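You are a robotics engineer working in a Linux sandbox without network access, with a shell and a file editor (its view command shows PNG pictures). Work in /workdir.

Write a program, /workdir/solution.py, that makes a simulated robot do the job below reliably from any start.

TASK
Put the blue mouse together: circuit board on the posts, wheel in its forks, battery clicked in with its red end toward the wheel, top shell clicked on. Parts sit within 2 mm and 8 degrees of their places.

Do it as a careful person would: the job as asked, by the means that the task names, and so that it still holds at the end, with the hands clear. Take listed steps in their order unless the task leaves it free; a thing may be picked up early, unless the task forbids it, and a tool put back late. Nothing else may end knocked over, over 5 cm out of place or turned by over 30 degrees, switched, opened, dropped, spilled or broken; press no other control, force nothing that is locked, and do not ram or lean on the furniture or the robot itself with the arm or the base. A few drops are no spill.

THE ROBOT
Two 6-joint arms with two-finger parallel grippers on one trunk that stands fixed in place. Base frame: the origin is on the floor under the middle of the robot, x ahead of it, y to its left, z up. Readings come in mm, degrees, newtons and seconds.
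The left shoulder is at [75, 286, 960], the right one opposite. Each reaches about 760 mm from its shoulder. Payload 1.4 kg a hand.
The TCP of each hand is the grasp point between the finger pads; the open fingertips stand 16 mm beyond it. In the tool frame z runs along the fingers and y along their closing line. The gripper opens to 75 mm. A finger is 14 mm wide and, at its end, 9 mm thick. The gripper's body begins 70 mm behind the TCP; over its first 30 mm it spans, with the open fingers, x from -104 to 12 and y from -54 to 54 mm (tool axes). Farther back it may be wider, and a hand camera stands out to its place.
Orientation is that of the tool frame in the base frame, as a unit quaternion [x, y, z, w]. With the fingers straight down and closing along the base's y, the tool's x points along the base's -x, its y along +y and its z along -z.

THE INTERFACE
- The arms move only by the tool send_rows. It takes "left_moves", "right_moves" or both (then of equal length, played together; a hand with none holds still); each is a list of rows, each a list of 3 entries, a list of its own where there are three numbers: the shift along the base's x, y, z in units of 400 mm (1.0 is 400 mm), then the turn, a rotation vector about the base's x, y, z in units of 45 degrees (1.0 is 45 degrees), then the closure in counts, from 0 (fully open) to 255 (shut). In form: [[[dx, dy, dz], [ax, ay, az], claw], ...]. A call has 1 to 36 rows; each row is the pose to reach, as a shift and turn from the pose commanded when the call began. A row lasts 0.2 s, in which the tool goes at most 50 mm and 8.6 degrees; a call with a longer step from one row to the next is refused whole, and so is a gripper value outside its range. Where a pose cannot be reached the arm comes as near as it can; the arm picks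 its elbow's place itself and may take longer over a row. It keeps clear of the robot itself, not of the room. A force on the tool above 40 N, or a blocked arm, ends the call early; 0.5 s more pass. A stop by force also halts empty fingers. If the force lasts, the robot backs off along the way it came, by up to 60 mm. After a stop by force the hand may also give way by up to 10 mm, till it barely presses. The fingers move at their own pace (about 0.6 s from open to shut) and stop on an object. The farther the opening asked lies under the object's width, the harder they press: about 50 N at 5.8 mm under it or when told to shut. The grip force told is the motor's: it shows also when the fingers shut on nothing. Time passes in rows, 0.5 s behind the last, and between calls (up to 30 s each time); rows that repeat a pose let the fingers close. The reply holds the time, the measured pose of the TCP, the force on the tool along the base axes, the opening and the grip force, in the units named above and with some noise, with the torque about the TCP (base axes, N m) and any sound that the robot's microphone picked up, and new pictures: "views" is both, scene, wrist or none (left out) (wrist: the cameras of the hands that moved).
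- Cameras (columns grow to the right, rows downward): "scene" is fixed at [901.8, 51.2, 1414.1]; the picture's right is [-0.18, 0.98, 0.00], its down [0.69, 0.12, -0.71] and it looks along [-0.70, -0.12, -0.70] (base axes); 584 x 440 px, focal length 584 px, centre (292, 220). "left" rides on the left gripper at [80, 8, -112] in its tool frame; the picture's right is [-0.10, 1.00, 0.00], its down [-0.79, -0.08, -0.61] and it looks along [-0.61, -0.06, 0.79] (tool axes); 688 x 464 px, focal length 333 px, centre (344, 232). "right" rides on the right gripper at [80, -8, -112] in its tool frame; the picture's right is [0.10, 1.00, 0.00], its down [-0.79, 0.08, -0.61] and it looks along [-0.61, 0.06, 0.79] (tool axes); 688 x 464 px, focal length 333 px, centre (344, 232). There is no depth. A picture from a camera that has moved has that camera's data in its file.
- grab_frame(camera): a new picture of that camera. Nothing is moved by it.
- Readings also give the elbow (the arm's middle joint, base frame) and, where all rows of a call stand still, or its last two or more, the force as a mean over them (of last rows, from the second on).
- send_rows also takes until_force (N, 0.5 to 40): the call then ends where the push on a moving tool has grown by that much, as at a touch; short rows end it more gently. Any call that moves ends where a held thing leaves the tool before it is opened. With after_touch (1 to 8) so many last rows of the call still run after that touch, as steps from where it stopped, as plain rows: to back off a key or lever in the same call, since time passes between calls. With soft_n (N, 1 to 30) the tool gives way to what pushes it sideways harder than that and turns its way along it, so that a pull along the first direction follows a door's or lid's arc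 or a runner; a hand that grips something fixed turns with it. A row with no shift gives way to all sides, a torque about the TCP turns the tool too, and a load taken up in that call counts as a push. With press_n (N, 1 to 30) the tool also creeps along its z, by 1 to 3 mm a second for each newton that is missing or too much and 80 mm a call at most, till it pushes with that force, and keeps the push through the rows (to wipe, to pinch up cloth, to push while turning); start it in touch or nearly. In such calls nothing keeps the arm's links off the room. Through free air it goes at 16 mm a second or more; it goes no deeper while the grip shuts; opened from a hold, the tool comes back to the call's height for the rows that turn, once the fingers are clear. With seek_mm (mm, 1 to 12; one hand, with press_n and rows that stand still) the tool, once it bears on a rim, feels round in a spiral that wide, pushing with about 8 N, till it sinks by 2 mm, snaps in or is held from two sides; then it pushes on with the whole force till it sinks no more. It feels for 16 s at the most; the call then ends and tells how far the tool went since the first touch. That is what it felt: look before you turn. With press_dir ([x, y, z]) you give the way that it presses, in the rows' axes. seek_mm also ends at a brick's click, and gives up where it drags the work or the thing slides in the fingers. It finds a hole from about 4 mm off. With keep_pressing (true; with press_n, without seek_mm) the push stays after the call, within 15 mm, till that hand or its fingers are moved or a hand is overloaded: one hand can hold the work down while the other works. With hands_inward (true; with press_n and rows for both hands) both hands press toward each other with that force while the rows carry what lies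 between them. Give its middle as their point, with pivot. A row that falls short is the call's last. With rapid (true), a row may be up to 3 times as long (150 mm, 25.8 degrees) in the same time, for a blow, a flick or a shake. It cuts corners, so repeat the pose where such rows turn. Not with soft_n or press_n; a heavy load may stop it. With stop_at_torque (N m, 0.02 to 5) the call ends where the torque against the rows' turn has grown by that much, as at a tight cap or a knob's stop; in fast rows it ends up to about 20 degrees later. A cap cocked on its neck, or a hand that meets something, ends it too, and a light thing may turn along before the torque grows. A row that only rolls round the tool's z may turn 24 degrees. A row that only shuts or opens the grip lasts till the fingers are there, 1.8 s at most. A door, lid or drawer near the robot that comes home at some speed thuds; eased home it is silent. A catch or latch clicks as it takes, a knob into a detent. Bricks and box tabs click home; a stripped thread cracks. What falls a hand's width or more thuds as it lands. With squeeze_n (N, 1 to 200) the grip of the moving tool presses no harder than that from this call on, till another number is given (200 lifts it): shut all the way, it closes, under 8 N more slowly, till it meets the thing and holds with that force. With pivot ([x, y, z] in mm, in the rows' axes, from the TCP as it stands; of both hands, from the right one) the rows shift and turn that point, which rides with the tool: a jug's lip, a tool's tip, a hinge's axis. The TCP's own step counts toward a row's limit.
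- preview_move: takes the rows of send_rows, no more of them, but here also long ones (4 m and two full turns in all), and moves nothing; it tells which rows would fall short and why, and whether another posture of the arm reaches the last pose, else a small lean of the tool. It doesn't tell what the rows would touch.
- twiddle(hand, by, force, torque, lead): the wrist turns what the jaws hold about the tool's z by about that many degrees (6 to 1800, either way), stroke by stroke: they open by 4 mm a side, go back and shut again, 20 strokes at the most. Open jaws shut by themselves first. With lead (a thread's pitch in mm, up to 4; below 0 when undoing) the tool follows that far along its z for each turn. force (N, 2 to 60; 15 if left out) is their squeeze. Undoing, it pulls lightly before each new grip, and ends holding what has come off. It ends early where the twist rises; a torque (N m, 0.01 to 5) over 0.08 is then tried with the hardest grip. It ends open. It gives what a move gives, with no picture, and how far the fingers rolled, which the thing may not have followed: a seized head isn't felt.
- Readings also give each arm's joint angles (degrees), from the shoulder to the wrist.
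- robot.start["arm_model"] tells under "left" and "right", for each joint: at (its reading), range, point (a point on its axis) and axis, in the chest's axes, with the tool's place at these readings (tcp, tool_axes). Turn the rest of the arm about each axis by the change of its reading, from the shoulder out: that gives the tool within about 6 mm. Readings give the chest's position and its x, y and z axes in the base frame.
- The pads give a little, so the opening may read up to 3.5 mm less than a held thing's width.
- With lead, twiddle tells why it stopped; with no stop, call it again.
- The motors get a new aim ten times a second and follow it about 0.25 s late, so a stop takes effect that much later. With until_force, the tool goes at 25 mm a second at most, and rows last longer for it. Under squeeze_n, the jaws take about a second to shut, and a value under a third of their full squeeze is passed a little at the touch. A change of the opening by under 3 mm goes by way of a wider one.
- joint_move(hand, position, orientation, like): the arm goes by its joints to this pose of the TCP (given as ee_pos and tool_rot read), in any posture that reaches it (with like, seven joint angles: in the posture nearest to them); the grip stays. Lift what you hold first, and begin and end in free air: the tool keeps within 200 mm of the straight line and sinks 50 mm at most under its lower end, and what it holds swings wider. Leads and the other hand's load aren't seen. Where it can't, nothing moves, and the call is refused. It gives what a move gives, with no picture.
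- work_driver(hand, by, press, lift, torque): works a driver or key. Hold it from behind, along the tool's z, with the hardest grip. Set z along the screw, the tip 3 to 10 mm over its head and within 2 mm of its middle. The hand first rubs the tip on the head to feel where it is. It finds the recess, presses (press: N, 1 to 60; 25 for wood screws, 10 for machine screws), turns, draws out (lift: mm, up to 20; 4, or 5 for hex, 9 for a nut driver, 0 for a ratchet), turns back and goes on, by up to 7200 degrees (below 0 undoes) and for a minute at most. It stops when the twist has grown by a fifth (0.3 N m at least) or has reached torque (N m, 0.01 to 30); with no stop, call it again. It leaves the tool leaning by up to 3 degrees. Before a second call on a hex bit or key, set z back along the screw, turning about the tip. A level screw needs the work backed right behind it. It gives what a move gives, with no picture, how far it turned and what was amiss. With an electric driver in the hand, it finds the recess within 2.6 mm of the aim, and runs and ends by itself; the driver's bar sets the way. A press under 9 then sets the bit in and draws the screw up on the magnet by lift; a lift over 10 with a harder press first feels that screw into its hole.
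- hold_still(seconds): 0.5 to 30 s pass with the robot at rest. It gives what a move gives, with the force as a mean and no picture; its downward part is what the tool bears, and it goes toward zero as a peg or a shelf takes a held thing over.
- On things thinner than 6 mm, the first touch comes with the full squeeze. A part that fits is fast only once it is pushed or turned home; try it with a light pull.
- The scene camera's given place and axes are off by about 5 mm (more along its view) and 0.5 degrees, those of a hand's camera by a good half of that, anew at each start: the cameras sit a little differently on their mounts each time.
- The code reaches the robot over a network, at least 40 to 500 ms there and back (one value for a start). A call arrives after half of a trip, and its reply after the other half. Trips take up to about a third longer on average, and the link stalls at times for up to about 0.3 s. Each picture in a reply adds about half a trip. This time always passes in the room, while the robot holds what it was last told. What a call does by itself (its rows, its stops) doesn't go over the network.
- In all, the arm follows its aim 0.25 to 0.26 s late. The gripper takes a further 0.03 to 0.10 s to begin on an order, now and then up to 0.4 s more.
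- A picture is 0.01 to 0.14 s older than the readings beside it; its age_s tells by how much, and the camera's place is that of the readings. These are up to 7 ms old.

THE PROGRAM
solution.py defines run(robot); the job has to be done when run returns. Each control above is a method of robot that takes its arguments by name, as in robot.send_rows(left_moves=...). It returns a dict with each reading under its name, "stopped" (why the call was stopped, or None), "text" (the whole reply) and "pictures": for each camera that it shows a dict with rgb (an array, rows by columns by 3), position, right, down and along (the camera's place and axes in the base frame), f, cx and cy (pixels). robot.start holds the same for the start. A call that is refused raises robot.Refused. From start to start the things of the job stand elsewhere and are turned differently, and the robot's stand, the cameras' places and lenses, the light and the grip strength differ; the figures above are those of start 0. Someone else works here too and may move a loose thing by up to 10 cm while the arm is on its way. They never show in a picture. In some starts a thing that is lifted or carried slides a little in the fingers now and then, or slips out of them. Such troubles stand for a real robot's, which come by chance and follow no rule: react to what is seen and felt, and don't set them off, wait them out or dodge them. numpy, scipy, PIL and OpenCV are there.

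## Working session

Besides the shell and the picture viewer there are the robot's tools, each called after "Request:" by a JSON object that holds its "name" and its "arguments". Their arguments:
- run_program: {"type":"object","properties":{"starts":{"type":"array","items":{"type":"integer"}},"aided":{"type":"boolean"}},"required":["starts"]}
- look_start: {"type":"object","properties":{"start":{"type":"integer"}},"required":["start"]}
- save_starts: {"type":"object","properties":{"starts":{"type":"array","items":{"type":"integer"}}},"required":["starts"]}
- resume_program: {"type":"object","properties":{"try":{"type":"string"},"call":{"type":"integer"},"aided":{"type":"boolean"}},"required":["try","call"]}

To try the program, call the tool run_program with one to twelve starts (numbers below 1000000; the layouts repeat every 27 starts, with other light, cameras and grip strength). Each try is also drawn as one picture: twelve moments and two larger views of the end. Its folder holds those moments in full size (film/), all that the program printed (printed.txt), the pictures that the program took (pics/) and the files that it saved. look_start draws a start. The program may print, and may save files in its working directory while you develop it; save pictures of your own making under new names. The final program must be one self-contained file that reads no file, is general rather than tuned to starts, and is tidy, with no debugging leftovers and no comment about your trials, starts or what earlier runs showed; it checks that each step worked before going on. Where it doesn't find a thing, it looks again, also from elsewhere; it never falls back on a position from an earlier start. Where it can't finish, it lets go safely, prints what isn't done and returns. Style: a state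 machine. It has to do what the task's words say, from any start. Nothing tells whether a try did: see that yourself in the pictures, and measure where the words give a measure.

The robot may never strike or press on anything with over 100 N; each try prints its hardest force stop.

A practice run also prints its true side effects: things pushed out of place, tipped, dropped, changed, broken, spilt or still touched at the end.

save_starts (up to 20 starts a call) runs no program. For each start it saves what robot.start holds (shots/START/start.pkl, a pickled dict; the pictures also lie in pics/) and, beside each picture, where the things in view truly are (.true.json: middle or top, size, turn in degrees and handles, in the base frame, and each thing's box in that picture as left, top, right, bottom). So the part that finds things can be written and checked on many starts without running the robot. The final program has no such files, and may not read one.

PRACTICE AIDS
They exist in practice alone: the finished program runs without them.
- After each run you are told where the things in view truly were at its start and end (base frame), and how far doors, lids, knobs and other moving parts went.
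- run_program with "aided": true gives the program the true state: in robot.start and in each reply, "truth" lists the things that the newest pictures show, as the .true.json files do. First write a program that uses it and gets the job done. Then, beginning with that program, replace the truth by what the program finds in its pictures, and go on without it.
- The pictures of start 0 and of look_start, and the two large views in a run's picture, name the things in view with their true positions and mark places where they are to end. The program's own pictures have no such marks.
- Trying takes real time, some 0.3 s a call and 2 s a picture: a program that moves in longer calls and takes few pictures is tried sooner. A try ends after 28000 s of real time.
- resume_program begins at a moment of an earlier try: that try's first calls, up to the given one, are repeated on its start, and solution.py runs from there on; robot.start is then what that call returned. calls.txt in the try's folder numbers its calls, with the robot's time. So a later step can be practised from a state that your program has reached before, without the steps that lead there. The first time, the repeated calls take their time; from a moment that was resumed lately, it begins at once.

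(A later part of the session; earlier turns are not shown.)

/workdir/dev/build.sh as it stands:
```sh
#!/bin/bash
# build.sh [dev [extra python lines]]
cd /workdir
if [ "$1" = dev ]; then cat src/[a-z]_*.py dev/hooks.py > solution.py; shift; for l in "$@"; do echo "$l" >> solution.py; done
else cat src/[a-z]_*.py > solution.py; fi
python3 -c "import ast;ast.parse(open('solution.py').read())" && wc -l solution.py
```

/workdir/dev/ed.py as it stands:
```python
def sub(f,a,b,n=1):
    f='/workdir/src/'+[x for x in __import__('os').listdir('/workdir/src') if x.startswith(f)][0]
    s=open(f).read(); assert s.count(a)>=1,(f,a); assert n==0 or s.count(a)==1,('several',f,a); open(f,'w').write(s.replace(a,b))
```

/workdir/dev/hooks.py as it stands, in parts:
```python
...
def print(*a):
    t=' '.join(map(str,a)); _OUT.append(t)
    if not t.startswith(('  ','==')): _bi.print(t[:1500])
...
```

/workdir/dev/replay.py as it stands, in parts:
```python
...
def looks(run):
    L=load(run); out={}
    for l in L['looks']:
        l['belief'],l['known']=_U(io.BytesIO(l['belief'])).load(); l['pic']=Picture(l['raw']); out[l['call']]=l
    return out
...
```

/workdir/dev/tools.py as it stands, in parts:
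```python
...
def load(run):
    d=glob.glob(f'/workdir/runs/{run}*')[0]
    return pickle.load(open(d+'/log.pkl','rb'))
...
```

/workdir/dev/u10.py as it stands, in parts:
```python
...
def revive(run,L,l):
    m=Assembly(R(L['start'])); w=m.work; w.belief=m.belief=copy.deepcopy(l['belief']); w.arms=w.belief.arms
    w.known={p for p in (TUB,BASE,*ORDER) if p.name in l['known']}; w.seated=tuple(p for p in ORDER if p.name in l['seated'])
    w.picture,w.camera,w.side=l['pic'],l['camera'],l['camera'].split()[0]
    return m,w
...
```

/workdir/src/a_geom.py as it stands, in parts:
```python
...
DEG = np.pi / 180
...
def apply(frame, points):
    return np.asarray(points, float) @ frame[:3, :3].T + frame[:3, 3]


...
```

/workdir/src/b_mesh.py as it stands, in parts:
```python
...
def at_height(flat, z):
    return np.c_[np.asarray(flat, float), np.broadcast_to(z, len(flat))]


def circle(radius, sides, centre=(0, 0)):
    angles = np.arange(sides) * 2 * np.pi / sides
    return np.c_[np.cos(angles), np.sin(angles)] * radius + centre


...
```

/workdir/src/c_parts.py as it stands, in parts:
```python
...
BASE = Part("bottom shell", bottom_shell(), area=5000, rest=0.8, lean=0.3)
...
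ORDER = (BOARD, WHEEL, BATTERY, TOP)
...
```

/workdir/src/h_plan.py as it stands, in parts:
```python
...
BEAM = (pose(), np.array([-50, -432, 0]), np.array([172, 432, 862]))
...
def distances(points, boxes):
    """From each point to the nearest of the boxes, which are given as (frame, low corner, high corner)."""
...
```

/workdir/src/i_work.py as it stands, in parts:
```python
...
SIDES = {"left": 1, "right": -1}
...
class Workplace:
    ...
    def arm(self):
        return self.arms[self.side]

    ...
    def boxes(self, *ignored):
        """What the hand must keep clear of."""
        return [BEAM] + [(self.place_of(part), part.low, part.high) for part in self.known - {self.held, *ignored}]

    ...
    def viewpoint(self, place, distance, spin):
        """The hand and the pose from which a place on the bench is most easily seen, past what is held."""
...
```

View /workdir/view/a.png

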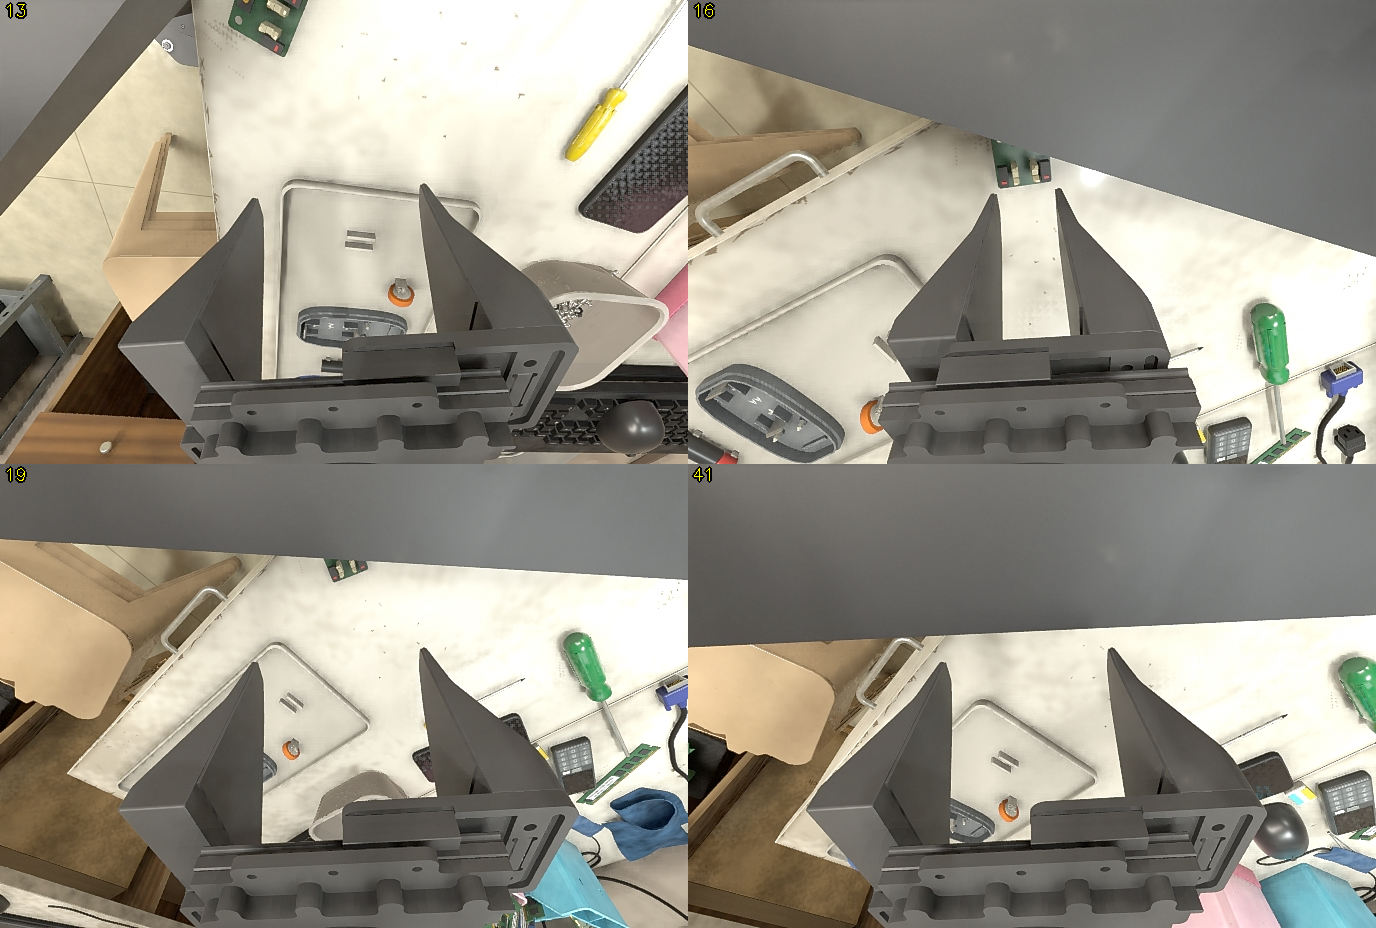

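```bash
cd /workdir/dev; cat > /tmp/x.py <<'E'
from ed import sub
sub('h','''def strain(arm, joints):''','''def hidden_share(points, eye, boxes):
    """How many of the points the boxes hide from the eye, from 0 to 1."""
    return (distances(np.linspace(points, eye, 24)[3:], boxes) < 0).any(0).mean()


def strain(arm, joints):''')
sub('h','''        eye = (tool @ arm.mount)[:3, 3] + 10 * Z
        sightlines = np.linspace(apply(frame, (grasp.part.corners + grasp.part.centre) / 2), eye, 16)[2:]
        hidden = (distances(sightlines, boxes) < 0).any(0).mean()
''','''        eye = (tool @ arm.mount)[:3, 3] + 10 * Z
        hidden = hidden_share(apply(frame, (grasp.part.corners + grasp.part.centre) / 2), eye, boxes)
''')
sub('i','''        for side, pitch, aside, share in itertools.product([self.side] if self.held else SIDES, range(0, -50, -10),
                                                           asides, (1, 0)):''','''        for side, pitch, aside, share in itertools.product([self.side] if self.held else SIDES, range(30, -50, -10),
                                                           asides, (1, 0)):''')
sub('i','''            choices.append((cost + (side != self.side)''','''            eye = (goal @ self.arms[side].mount)[:3, 3]
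            cost += 12 * hidden_share(place + at_height(circle(25, 8), 0), eye, self.boxes(BASE, *ORDER))
            choices.append((cost + (side != self.side)''')
E
PYTHONPATH=. python3 /tmp/x.py; ./build.sh dev; awk 'length>120' ../src/*; cat > w5.py <<'E'
from u10 import *
run='042_start318'; L=load(run); LL=looks(run); m,w=revive(run,L,LL[16])
for p in ((187,178),(175,178),(200,100),(230,164),(265,168),(200,300),(445,49),(560,-150)):
    for d in (85,170):
        out=[]
        for spin in (0,50*DEG,-50*DEG):
            c,s,g=w.viewpoint(np.r_[p,773.],d,spin); eye=(g@w.arms[s].mount)[:3,3]
            out.append('%.1f %s pitch %.0f eye %s hid %.2f'%(c,s[0],np.arcsin(g[2,0])/DEG,eye.round(),hidden_share(np.r_[p,773.]+at_height(circle(25,8),0),eye,[BEAM])))
        print(p,d,' | '.join(out))
E
python3 w5.py
```

```text
2052 solution.py
(187, 178) 85 14.6 l pitch 30 eye [218. 158. 999.] hid 0.12 | 3.8 l pitch 30 eye [222. 189. 999.] hid 0.12 | 19.6 l pitch 30 eye [218. 158. 999.] hid 0.12
(187, 178) 170 4.8 l pitch 0 eye [ 133.  240. 1072.] hid 0.38 | 2.1 r pitch -20 eye [ 297.   36. 1025.] hid 0.00 | 1.9 l pitch 0 eye [ 200.  259. 1072.] hid 0.12
(175, 178) 85 45.4 l pitch 30 eye [205. 157. 999.] hid 0.38 | 5.7 l pitch 20 eye [ 171.  185. 1002.] hid 0.38 | 38.1 l pitch 0 eye [192. 259. 987.] hid 0.38
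(175, 178) 170 7.8 l pitch 0 eye [ 124.  243. 1072.] hid 0.62 | 3.5 r pitch -20 eye [ 288.   38. 1025.] hid 0.12 | 4.9 l pitch 0 eye [ 192.  259. 1072.] hid 0.38
(200, 100) 85 21.2 l pitch 20 eye [ 204.  107. 1002.] hid 0.00 | 1.0 l pitch 20 eye [ 197.  108. 1002.] hid 0.00 | 6.9 r pitch 10 eye [161.  77. 997.] hid 0.12
(200, 100) 170 1.7 l pitch 0 eye [ 159.  171. 1072.] hid 0.12 | 1.4 l pitch 10 eye [ 172.  110. 1081.] hid 0.00 | 0.2 l pitch 0 eye [ 228.  177. 1072.] hid 0.00
(230, 164) 85 0.2 l pitch 0 eye [171. 221. 987.] hid 0.00 | 0.0 l pitch 0 eye [148. 155. 987.] hid 0.00 | 4.0 r pitch -10 eye [121. 116. 969.] hid 0.12
(230, 164) 170 0.2 l pitch 0 eye [ 171.  221. 1072.] hid 0.00 | 0.2 l pitch 0 eye [ 148.  155. 1072.] hid 0.00 | 0.2 l pitch 0 eye [ 235.  246. 1072.] hid 0.00
(265, 168) 85 0.0 l pitch 0 eye [200. 219. 987.] hid 0.00 | 0.0 l pitch 0 eye [185. 151. 987.] hid 0.00 | 0.0 l pitch 0 eye [262. 250. 987.] hid 0.00
(265, 168) 170 0.2 l pitch 0 eye [ 200.  219. 1072.] hid 0.00 | 0.2 l pitch 0 eye [ 185.  151. 1072.] hid 0.00 | 0.2 l pitch 0 eye [ 262.  250. 1072.] hid 0.00
(200, 300) 85 1.0 l pitch 20 eye [ 196.  307. 1002.] hid 0.00 | 5.6 l pitch 30 eye [217. 332. 999.] hid 0.00 | 5.7 l pitch 30 eye [229. 277. 999.] hid 0.00
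(200, 300) 170 1.4 l pitch 10 eye [ 171.  307. 1081.] hid 0.00 | 1.3 l pitch 10 eye [ 176.  283. 1081.] hid 0.00 | 1.3 l pitch 10 eye [ 187.  327. 1081.] hid 0.00
(445, 49) 85 0.2 l pitch -10 eye [350. 120. 969.] hid 0.00 | 0.2 l pitch -10 eye [330.  22. 969.] hid 0.00 | 0.2 l pitch -10 eye [438. 167. 969.] hid 0.00
(445, 49) 170 0.6 l pitch -10 eye [ 338.  128. 1053.] hid 0.00 | 1.0 l pitch -20 eye [ 271.    4. 1026.] hid 0.00 | 1.0 l pitch -20 eye [ 431.  228. 1026.] hid 0.00
(560, -150) 85 2.0 r pitch -20 eye [ 418. -201.  945.] hid 0.00 | 2.0 r pitch -20 eye [ 508. -292.  945.] hid 0.00 | 2.0 r pitch -20 eye [430. -74. 945.] hid 0.00
(560, -150) 170 2.0 r pitch -20 eye [ 390. -209. 1025.] hid 0.00 | 3.1 r pitch -20 eye [ 496. -318. 1025.] hid 0.00 | 3.1 r pitch -20 eye [ 405.  -58. 1025.] hid 0.00
```

```bash
cd /workdir; ls; ls src dev dev/keep; wc -l src/*; cat src/h_plan*
```

```text
dev
pics
runs
shots
solution.py
src
start0
view
dev:
b0.txt
b1.txt
base.pkl
battery.pkl
bench.py
bench2.py
bench3.py
bias.py
bias2.py
board.pkl
board2.pkl
build.sh
bviews.pkl
calib.py
ed.py
ex1.py
ex2.py
ex3.py
ex4.py
ex5.py
ex6.py
ex7.py
ex8.py
ex9.py
explib.py
feat.pk
feat.py
feat2.py
finger.pkl
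fit_all.py
fit_base.py
fit_finger.py
fits.pk
fric.py
hooks.py
keep
kfit.py
kfit2.py
kin.py
known.py
lib.py
log.sh
mkref.py
mkset.py
p_log.py
p_shade.py
part.sh
plot.py
prof.py
ref004.pkl
ref005.pkl
ref006.pkl
ref007.pkl
replay.py
shapes.py
show.py
sum.sh
t1.py
t10.py
t11.py
t12.py
t13.py
t2.py
t3.py
t4.py
t5.py
t6.py
t7.py
t8.py
t9.py
tools.py
top.pkl
tubfit.py
u1.pk
u1.py
u10.py
u2.py
u3.py
u4.py
u5.py
u6.py
u7.py
u8.py
u9.py
v1.py
v2.py
v3.py
var_B.py
var_C.py
var_D.py
w1.py
w2.py
w3.py
w4.py
w5.py
wheel.pkl
wild.txt

dev/keep:
solution_028.py
solution_033.py
solution_036.py
solution_041.py
src_028
src_033
src_036
src_041

src:
a_geom.py
b_mesh.py
c_parts.py
d_vision.py
e_arm.py
f_belief.py
g_sight.py
h_plan.py
i_work.py
j_task.py
   87 src/a_geom.py
  115 src/b_mesh.py
  186 src/c_parts.py
  246 src/d_vision.py
  129 src/e_arm.py
  133 src/f_belief.py
  133 src/g_sight.py
  150 src/h_plan.py
  316 src/i_work.py
  417 src/j_task.py
 1912 total
# ---------------------------------------------------------------- choosing how to hold a part

FINGERTIP = np.array([-1.6, 0, 16])
DOWN = np.diag([-1.0, 1, -1])
HOVER = 45
BEAM = (pose(), np.array([-50, -432, 0]), np.array([172, 432, 862]))
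# A finger takes up the room of these blocks: tool z of the lower face, x of the back, thickness.
FINGER_BLOCKS = ((16, -8.6, 9), (4.5, -38, 12), (-16, -66, 20), (-42, -95, 22))


@functools.cache
def hand_points(opening):
    """Points on the underside of the fingers, the gripper's body and its camera, in the tool's axes."""
    fingers = [(x, side * (opening / 2 + out), z) for z, back, thick in FINGER_BLOCKS for side in (-1, 1)
               for x in np.linspace(back, 5.4, int(-back / 10) + 2) for out in (0, thick)]
    body = itertools.product(np.linspace(-104, 12, 5), np.linspace(-54, 54, 5), [-70])
    camera = [(x, y, z) for x, z in ((55, -92), (80, -103), (105, -120)) for y in (-32, 0, 32)]
    return np.array([*fingers, *body, *camera])


def distances(points, boxes):
    """From each point to the nearest of the boxes, which are given as (frame, low corner, high corner)."""
    least = np.inf
    for frame, low, high in boxes:
        inside = apply(inverse(frame), points)
        outside = np.maximum(low - inside, inside - high)
        least = np.minimum(least, np.linalg.norm(np.maximum(outside, 0), axis=-1) + np.minimum(outside.max(-1), 0))
    return least


def clearance(points, boxes):
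    return distances(points, boxes).min()


def hidden_share(points, eye, boxes):
    """How many of the points the boxes hide from the eye, from 0 to 1."""
    return (distances(np.linspace(points, eye, 24)[3:], boxes) < 0).any(0).mean()


def strain(arm, joints):
    """Grows as a posture nears the joints' limits or full stretch."""
    if joints is None:
        return np.inf
    margins = np.minimum(joints - arm.limits[0], arm.limits[1] - joints) / DEG
    elbow = joints[2] / DEG
    if margins.min() < 3 or elbow < 24:
        return np.inf
    return (np.maximum(20 - margins, 0) ** 2).sum() / 100 + (max(52 - elbow, 0) / 12) ** 2


@dataclasses.dataclass
class Grasp:
    """A way to hold a part: facing tells at which of its ends the camera is; the angles are in degrees."""
    part: Part
    hold: Hold
    side: str
    facing: int
    pitch: float
    lean: float

    @property
    def kind(self):
        return self.hold, self.side, self.facing

    @property
    def oddness(self):
        slant = 1 if self.hold.spare else (self.pitch / 18) ** 2 + (self.lean / 5) ** 2
        return slant + self.hold.cost + 0.5 * (self.facing > 0)

    @property
    def opening(self):
        return self.hold.width + self.hold.room

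    def tool(self, held=False):
        """The tool's pose in the part's axes. Once held, a part with flat sides lies square to the pads."""
        lean = (0 if held and self.part.axis != 1 else self.lean) * DEG
        rot = turn(self.hold.across * np.pi / 2 * Z) @ turn(lean * Y) @ np.c_[self.facing * Y, self.facing * X, -Z]
        rot = rot @ turn(self.pitch * DEG * Y)
        rise = 7 * abs(np.sin(self.pitch * DEG)) + (self.hold.width / 2 + 6) * abs(np.sin(lean))
        return pose(self.hold.point + (3.5 * rot[:, 2] if self.hold.spare else rise * Z), rot) @ pose(-FINGERTIP)


class Planner:
    """Weighs the grasps for a part; those of a kind or with a hold that has failed cost more."""

    def __init__(self, belief, part, failed):
        self.belief, self.failed = belief, failed
        self.grasps = sorted((Grasp(part, hold, *choice) for hold in part.holds for choice in
                              itertools.product(belief.arms, (-1, 1), hold.pitches, hold.leans)), key=self.cost)
        self.proper = [grasp for grasp in self.grasps if not grasp.hold.spare]

    def cost(self, grasp):
        return grasp.oddness + 2 * self.failed.count(grasp.kind) + 6 * self.failed.count(grasp.hold)

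    def awkwardness(self, grasp, frame, boxes, held):
        """How awkward it is to have the hand on the part at this pose, and above it; infinite if impossible."""
        belief, hand = self.belief, hand_points(grasp.opening)
        arm, tool = belief.arms[grasp.side], frame @ grasp.tool(held)
        points = apply(tool, hand)
        heights = points[:, 2] - belief["bench"][2, 3]
        gap = min(clearance(points, boxes), heights[hand[:, 2] < 0].min() - 6)
        if gap < 0 or heights.min() < -6 or abs(tool[2, 1]) > 0.55:
            return np.inf
        joints = belief.joints_for(grasp.side, tool)
        cost = strain(arm, joints)
        if np.isfinite(cost):
            cost += strain(arm, belief.joints_for(grasp.side, pose(HOVER * Z) @ tool, joints))
        eye = (tool @ arm.mount)[:3, 3] + 10 * Z
        hidden = hidden_share(apply(frame, (grasp.part.corners + grasp.part.centre) / 2), eye, boxes)
        return cost / 2 + (max(10 - gap, 0) / 4) ** 2 + 8 * hidden

    def direct(self, source, around_source, seat, around_seat):
        """The cost of the easiest way from one pose to the other, and its grasp."""
        least, best, at_seat = np.inf, None, {}
        for grasp in itertools.takewhile(lambda grasp: self.cost(grasp) < least, self.proper):
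            key = grasp.side, grasp.tool(held=True).tobytes()
            if key not in at_seat:
                at_seat[key] = self.awkwardness(grasp, seat, around_seat, held=True)
            cost = self.cost(grasp) + at_seat[key]
            if cost < least:
                cost += self.awkwardness(grasp, source, around_source, held=False)
            if cost < least:
                least, best = cost, grasp
        return least, best

    def shortlist(self, frame, boxes, held):
        """The easiest grasp of each kind at a pose, with its cost."""
        best = {}
        for grasp in self.proper if held else self.grasps:
            least = best.get(grasp.kind, (np.inf,))[0]
            if self.cost(grasp) < least:
                cost = self.cost(grasp) + self.awkwardness(grasp, frame, boxes, held)
                if cost < least:
                    best[grasp.kind] = cost, grasp
        ranked = sorted(best.values(), key=lambda choice: choice[0])
        return ranked[:4] + [choice for choice in ranked[4:] if choice[1].hold is TREAD]

    def detour(self, firsts, seconds, spots, boxes, slants=(0,)):
        """The easiest way with a change of grasp at one of these spots: its cost, first grasp and stopover."""
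        best = np.inf, None, None
        for spot, yaw, slant in itertools.product(spots, np.arange(0, 360, 20) * DEG, slants):
            frame = pose(spot, turn(yaw * Z) @ turn(slant * Y))
            after = min((cost + self.awkwardness(grasp, frame, boxes, False) for cost, grasp in seconds), default=99)
            for cost, grasp in firsts:
                if cost + after < best[0]:
                    total = cost + after + self.awkwardness(grasp, frame, boxes, True)
                    best = min(best, (total, grasp, frame), key=lambda way: way[0])
        return best
```

```bash
cd /workdir; cat src/i_work*; cat dev/w5.py; cat dev/build.sh
```

```text
# ---------------------------------------------------------------- looking and moving

SIDES = {"left": 1, "right": -1}


class Trouble(Exception):
    """A step has not worked."""


class Workplace:
    """The arms and cameras, used in terms of where things truly are."""

    def __init__(self, robot):
        self.robot = robot
        self.arms = {side: Arm(robot, side) for side in SIDES}
        self.overview = Picture(robot.start["pictures"]["scene"])
        names = [part.name for part in (TUB, BASE, *ORDER)] + [side + " fingers" for side in SIDES]
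        self.belief = Belief(self.arms, self.overview.frame, names)
        for side in SIDES:
            self.belief.put(side + " fingers", np.eye(4), 0, side)
        self.known, self.fallen, self.parked = set(), set(), set()
        self.seated, self.held = (), None
        self.side = "left"
        self.picture, self.camera = self.overview, "scene camera"

    @property
    def arm(self):
        return self.arms[self.side]

    @property
    def tool(self):
        return self.belief[self.side]

    @property
    def level(self):
        return self.belief["bench"][2, 3]

    def place_of(self, part):
        return self.belief[part.name]

    # ---- looking

    def look(self):
        """Takes a picture with the working hand's camera; empty fingers in it show how the camera sits."""
        self.picture = Picture(self.robot.grab_frame(camera=self.side)["pictures"][self.side])
        self.camera = self.side + " camera"
        self.arm.sharpen(self.picture.frame @ inverse(self.arm.mount))
        self.belief.advance(self.side)
        if not self.held:
            fingers = Sighting(self.belief, self.picture, self.camera, self.side + " fingers",
                               gripper(self.arm.opening)).seek()
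            if fingers.score > CLEAR and fingers.surprise < 5:
                fingers.accept()

    def look_over(self, afresh=False):
        """Turns to the scene camera's picture: the last one, or a new one with the arms out of the way."""
        if afresh:
            self.park()
            self.overview = Picture(self.robot.grab_frame(camera="scene")["pictures"]["scene"])
        self.picture, self.camera = self.overview, "scene camera"

    def model_of(self, part):
        return assembled(self.seated) if part is BASE else part.model

    def in_the_way(self, part):
        """The other models that may hide some of the part, in the camera's axes.

        A fallen part may lie right against them, so they are then set back along the line of sight.
        """
        depth = 1.08 if part in self.fallen and self.belief.parents.get(part.name) == "bench" else 1
        others = [(other.model, other.name) for other in self.known - {part, BASE, *self.seated}]
        if BASE in self.known - {part}:
            others.append((assembled(tuple(other for other in self.seated if other is not part)), BASE.name))
        if self.picture is not self.overview:
            others.append((gripper(self.arm.opening), self.side))
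        return [(model, self.belief.between(self.camera, name).frame * depth) for model, name in others]

    def spot(self, part, *slacks, expected=True):
        """Fits a known part in the newest picture, with ever more slack; tells whether it is there."""
        others, best = self.in_the_way(part), None
        for slack in slacks or (0,):
            sighting = Sighting(self.belief, self.picture, self.camera, part.name, self.model_of(part),
                                others, slack).seek()
            least = PLAUSIBLE if expected and sighting.surprise < 3 else SURE
            if sighting.score > least and sighting.surprise < 6 and sighting.fit.count > 30:
                if best is None or sighting.merit > best.merit + 0.03:
                    best = sighting
            if best and best.score > CLEAR and best.surprise < 3:
                break
            expected = False
        if best:
            best.accept()
        return best is not None

    def patches(self, part, near, radius):
        """Where the newest picture shows something like the part, likeliest first."""
        found = blobs(self.picture, self.belief[self.camera], part)
        return [place for _, place in sorted(found, key=lambda blob: blob[0] + np.linalg.norm(blob[1] - near) / radius)]

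    def identify(self, part, places, least=SURE - 0.05):
        """Tries to recognise the part at one of these places in the newest picture, and from then on knows it."""
        camera, others = self.belief[self.camera], self.in_the_way(part)
        lean = 20 if part in self.fallen else part.lean
        best = None
        for place in places:
            fit = recognise(self.picture, camera, part, self.model_of(part), place, lean, others)
            if fit.count > 40 and fit.score > least:
                best, least = fit, fit.score
            if least > CLEAR:
                break
        if best is None:
            return False
        frame = camera @ best.frame
        if part is WHEEL and frame[:3, 0] @ self.place_of(BASE)[:3, 0] < 0:
            frame = frame @ pose(rot=turn(np.pi * Z))
        if lean < 10:
            frame = pose(frame[:3, 3], turn(heading(frame) * Z))
        elif part.axis is not None:
            frame = upright(frame, part.axis)
        rest = -min(part.model.points @ frame[2, :3]) if part in self.fallen else part.rest
        height = self.level + rest + 0.15 * lean
        frame[:3, 3] += (frame[:3, 3] - camera[:3, 3]) * (height - frame[2, 3]) / (frame[2, 3] - camera[2, 3])
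        rise = 0.3 if part is BASE else 8 if part in self.fallen else 1 + 0.15 * lean
        self.belief.put(part.name, inverse(self.belief["bench"]) @ frame,
                        part.spreads((15, 15, rise), (lean, lean, 6)), "bench")
        self.known.add(part)
        if not self.spot(part, expected=False) and part is not TUB:
            self.known.discard(part)
        return part in self.known

    def notice(self, parts):
        """Brings up to date which of these loose parts lie in the newest picture, and where."""
        middle = self.tool[:3, 3]
        for part in parts:
            if part in self.known and self.in_view(part) and not self.spot(part, 0, part.spreads(5, 5)):
                self.known.discard(part)
            if part not in self.known:
                near = [place for place in self.patches(part, middle, 150)[:1] if np.linalg.norm(place - middle) < 190]
                self.identify(part, near)

    def take_bearings(self):
        """Uses the large things in the newest picture to tell where the camera is."""
        for part in (BASE, TUB):
            if part in self.known and self.in_view(part):
                self.spot(part, expected=False)

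    def in_view(self, part):
        seen = apply(self.belief.between(self.camera, part.name).frame, part.centre)
        pixel = self.picture.project(seen)
        hand = Drawing(self.picture, [(gripper(self.arm.opening), self.belief.between(self.camera, self.side).frame)])
        return seen[2] < 320 and self.picture.contains(pixel, 20) and hand.cast(pixel[None])[0][0] < 0

    def free_spots(self, part):
        """Places near the bottom shell, on the plain surface that it lies on, that have room for the part."""
        offsets = np.stack(np.meshgrid(*[np.arange(-170.0, 171, 2)] * 2, [0.0]), -1)[:, :, 0]
        places = apply(self.place_of(BASE) @ pose(-BASE.rest * Z), offsets)
        pixels = self.overview.project(apply(inverse(self.belief["scene camera"]), places))
        grey = cv2.GaussianBlur(self.overview.read(pixels).mean(2), (0, 0), 1)
        rough = cv2.morphologyEx(grey, cv2.MORPH_GRADIENT, np.ones((3, 3))) > 0.13 * grey
        plain = np.uint8(~rough & self.overview.contains(pixels))
        labels, distance = cv2.connectedComponents(plain)[1], np.linalg.norm(offsets, axis=2)
        surface = np.bincount(labels[(plain > 0) & (np.abs(distance - 50) < 10)], minlength=1).argmax()
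        room = 2 * cv2.distanceTransform(np.uint8(labels == surface) * plain * (distance < 168), cv2.DIST_L2, 5)
        radius, spots = np.linalg.norm(part.corners[:, :2], axis=1).max(), []
        for _ in range(4):
            row, column = np.unravel_index(room.argmax(), room.shape)
            if room[row, column] > radius and clearance(places[row, column, None], self.boxes(part)) > radius:
                spots.append(places[row, column] + (part.rest - (part is WHEEL)) * Z)
            room[np.linalg.norm(offsets - offsets[row, column], axis=2) < 35] = 0
        return spots

    # ---- moving

    def boxes(self, *ignored):
        """What the hand must keep clear of."""
        return [BEAM] + [(self.place_of(part), part.low, part.high) for part in self.known - {self.held, *ignored}]

    def outline(self):
        """Points on the underside of the hand and of what it holds, in the tool's axes."""
        points = hand_points(round(self.arm.opening))
        if self.held:
            points = np.vstack([points, apply(self.belief.frames[self.held.name], self.held.corners)])
        return points

    def use(self, side):
        """Makes this the working hand; the other one gets out of the way."""
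        for self.side in SIDES.keys() - {side}:
            self.park()
        self.side = side

    def park(self):
        if self.side not in self.parked:
            self.travel(pose((250, 360 * SIDES[self.side], 1005), turn(-15 * DEG * Y) @ DOWN))
            self.parked.add(self.side)

    def raised(self, frame, height, near):
        """Joint angles for a pose lifted to a height, with the fingers swung outward if need be."""
        place = frame[:3, 3] + max(height - frame[2, 3], 0) * Z
        sideways = unit(np.cross(place - self.arm.pivots[0], Z))
        for swing in np.arange(0, 31, 5) * DEG:
            joints = self.belief.joints_for(self.side, pose(place, turn(swing * sideways) @ frame[:3, :3]), near)
            if np.isfinite(strain(self.arm, joints)):
                return joints
        return near

    def travel(self, goal):
        """Goes up, across and down to a pose, as low as is clear of everything known."""
        end = self.belief.joints_for(self.side, goal)
        if end is None:
            raise Trouble("a pose is out of reach")
        points, boxes, start, level = self.outline(), self.boxes(), self.tool, self.level
        lowest = level + 130 if max(start[2, 3], goal[2, 3]) > level + 180 else min(start[2, 3], goal[2, 3])
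        for height in np.arange(lowest, max(lowest, level + 200) + 1, 15):
            route = [self.raised(start, height, self.arm.joints), self.raised(goal, height, end)]
            swept = np.vstack([apply(self.belief.tool_at(self.side, joints), points)
                               for joints in np.linspace(*route, 16)])
            if min(clearance(swept, boxes), swept[:, 2].min() - level - 18) > 22:
                break
        self.parked.discard(self.side)
        self.check(self.arm.follow([*route, end]))
        if self.arm.adrift:
            self.arm.anchor()

    def check(self, reply):
        if reply["stopped"]:
            raise Trouble("the arm was stopped: " + str(reply["stopped"]))
        if "out of reach" in reply["text"]:
            raise Trouble("the arm fell short of a pose")

    def miss(self, goal):
        """How far the fingertips are from where they would be at the goal."""
        return apply(goal, FINGERTIP) - apply(self.tool, FINGERTIP)

    def shift(self, goal):
        """Moves the command by as much as the tool is from the goal."""
        arm = self.arm
        joints = self.belief.joints_for(self.side, goal, arm.joints)
        if joints is not None:
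            joints = arm.solve(arm.forward(joints)[0] @ inverse(arm.forward(arm.joints)[0]) @ arm.aim, joints)
        if joints is None:
            raise Trouble("a pose is out of reach")
        self.check(arm.follow([joints], 12))

    def touches(self):
        """Whether the tool bears on something below it."""
        lead = -self.arm.lead()[2]
        return lead > 10 or lead > 4.5 and self.arm.force[2] > 2.2

    def steer(self, goal, across, upright, tries=3):
        """Brings the tool to a pose nearby, to within so many mm across and in height."""
        before = np.zeros(3)
        for _ in range(tries):
            miss, step = self.miss(goal), difference(self.tool, goal)
            share = 0.5 if miss @ before < -0.4 * before @ before else 0.9      # less after an overshoot
            if miss[2] < 0 and self.touches():
                break
            if np.linalg.norm(step[3:]) > 1.5 * DEG:
                self.shift(nudge(self.tool, share * step))
            elif np.hypot(*miss[:2]) > across or abs(miss[2]) > upright:
                miss[2] *= abs(miss[2]) > upright
                self.shift(pose(share * miss) @ self.tool)
            else:
                break
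            before = miss

    def descend(self, goal, beyond):
        """Goes down the vertical through the goal until the tool touches; tells whether it has."""
        while not self.touches() and self.miss(goal)[2] < beyond:
            self.shift(pose(np.r_[0.6 * np.clip(self.miss(goal)[:2], -1.5, 1.5), -2.5]) @ self.tool)
        return self.touches()

    def push(self, force):
        """Bears straight down with this force."""
        self.check(self.arm.exert(-force * self.tool[2, :3], FINGERTIP))

    def relax(self):
        """Takes the load off the arm without moving it."""
        for _ in range(3):
            lead = self.arm.lead()
            if lead[2] < -1.5 or np.hypot(*lead[:2]) > 3:
                self.arm.exert(np.zeros(3), FINGERTIP)

    def rise(self, height):
        self.shift(pose(height * Z) @ self.tool)

    def grip(self, opening):
        self.arm.claw = int(np.clip(round(255 * (1 - opening / 75)), 0, 255))
        self.arm.send([self.arm.aim] * 4)

    def viewpoint(self, place, distance, spin):
        """The hand and the pose from which a place on the bench is most easily seen, past what is held."""
        choices = []
        asides = (-75, 75) if self.held is TOP else (0,)
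        for side, pitch, aside, share in itertools.product([self.side] if self.held else SIDES, range(30, -50, -10),
                                                           asides, (1, 0)):
            toward = place - self.arms[side].pivots[0]
            rot = turn((np.arctan2(toward[1], toward[0]) + share * spin) * Z) @ DOWN @ turn(pitch * DEG * Y)
            goal = pose(place, rot) @ pose(aside * Y - FINGERTIP - distance * Z)
            cost = strain(self.arms[side], self.belief.joints_for(side, goal)) + (pitch / 20) ** 2
            cost += (max(25 - clearance(apply(goal, hand_points(75)), self.boxes()), 0) / 5) ** 2
            eye = (goal @ self.arms[side].mount)[:3, 3]
            cost += 12 * hidden_share(place + at_height(circle(25, 8), 0), eye, self.boxes(BASE, *ORDER))
            choices.append((cost + (side != self.side) + 5 * (1 - share), side, goal))
        return min(choices, key=lambda choice: choice[0])

    def peer(self, place, distance, spin=0.0):
        """Looks at a place with a hand's camera; tells whether that could be done."""
        cost, side, goal = self.viewpoint(place, distance, spin)
        if np.isfinite(cost):
            self.use(side)
            self.arm.claw = 255 if self.held else 0
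            self.travel(goal)
            self.look()
        return np.isfinite(cost)


from u10 import *
run='042_start318'; L=load(run); LL=looks(run); m,w=revive(run,L,LL[16])
for p in ((187,178),(175,178),(200,100),(230,164),(265,168),(200,300),(445,49),(560,-150)):
    for d in (85,170):
        out=[]
        for spin in (0,50*DEG,-50*DEG):
            c,s,g=w.viewpoint(np.r_[p,773.],d,spin); eye=(g@w.arms[s].mount)[:3,3]
            out.append('%.1f %s pitch %.0f eye %s hid %.2f'%(c,s[0],np.arcsin(g[2,0])/DEG,eye.round(),hidden_share(np.r_[p,773.]+at_height(circle(25,8),0),eye,[BEAM])))
        print(p,d,' | '.join(out))
#!/bin/bash
# build.sh [dev [extra python lines]]
cd /workdir
if [ "$1" = dev ]; then cat src/[a-z]_*.py dev/hooks.py > solution.py; shift; for l in "$@"; do echo "$l" >> solution.py; done
else cat src/[a-z]_*.py > solution.py; fi
python3 -c "import ast;ast.parse(open('solution.py').read())" && wc -l solution.py
```

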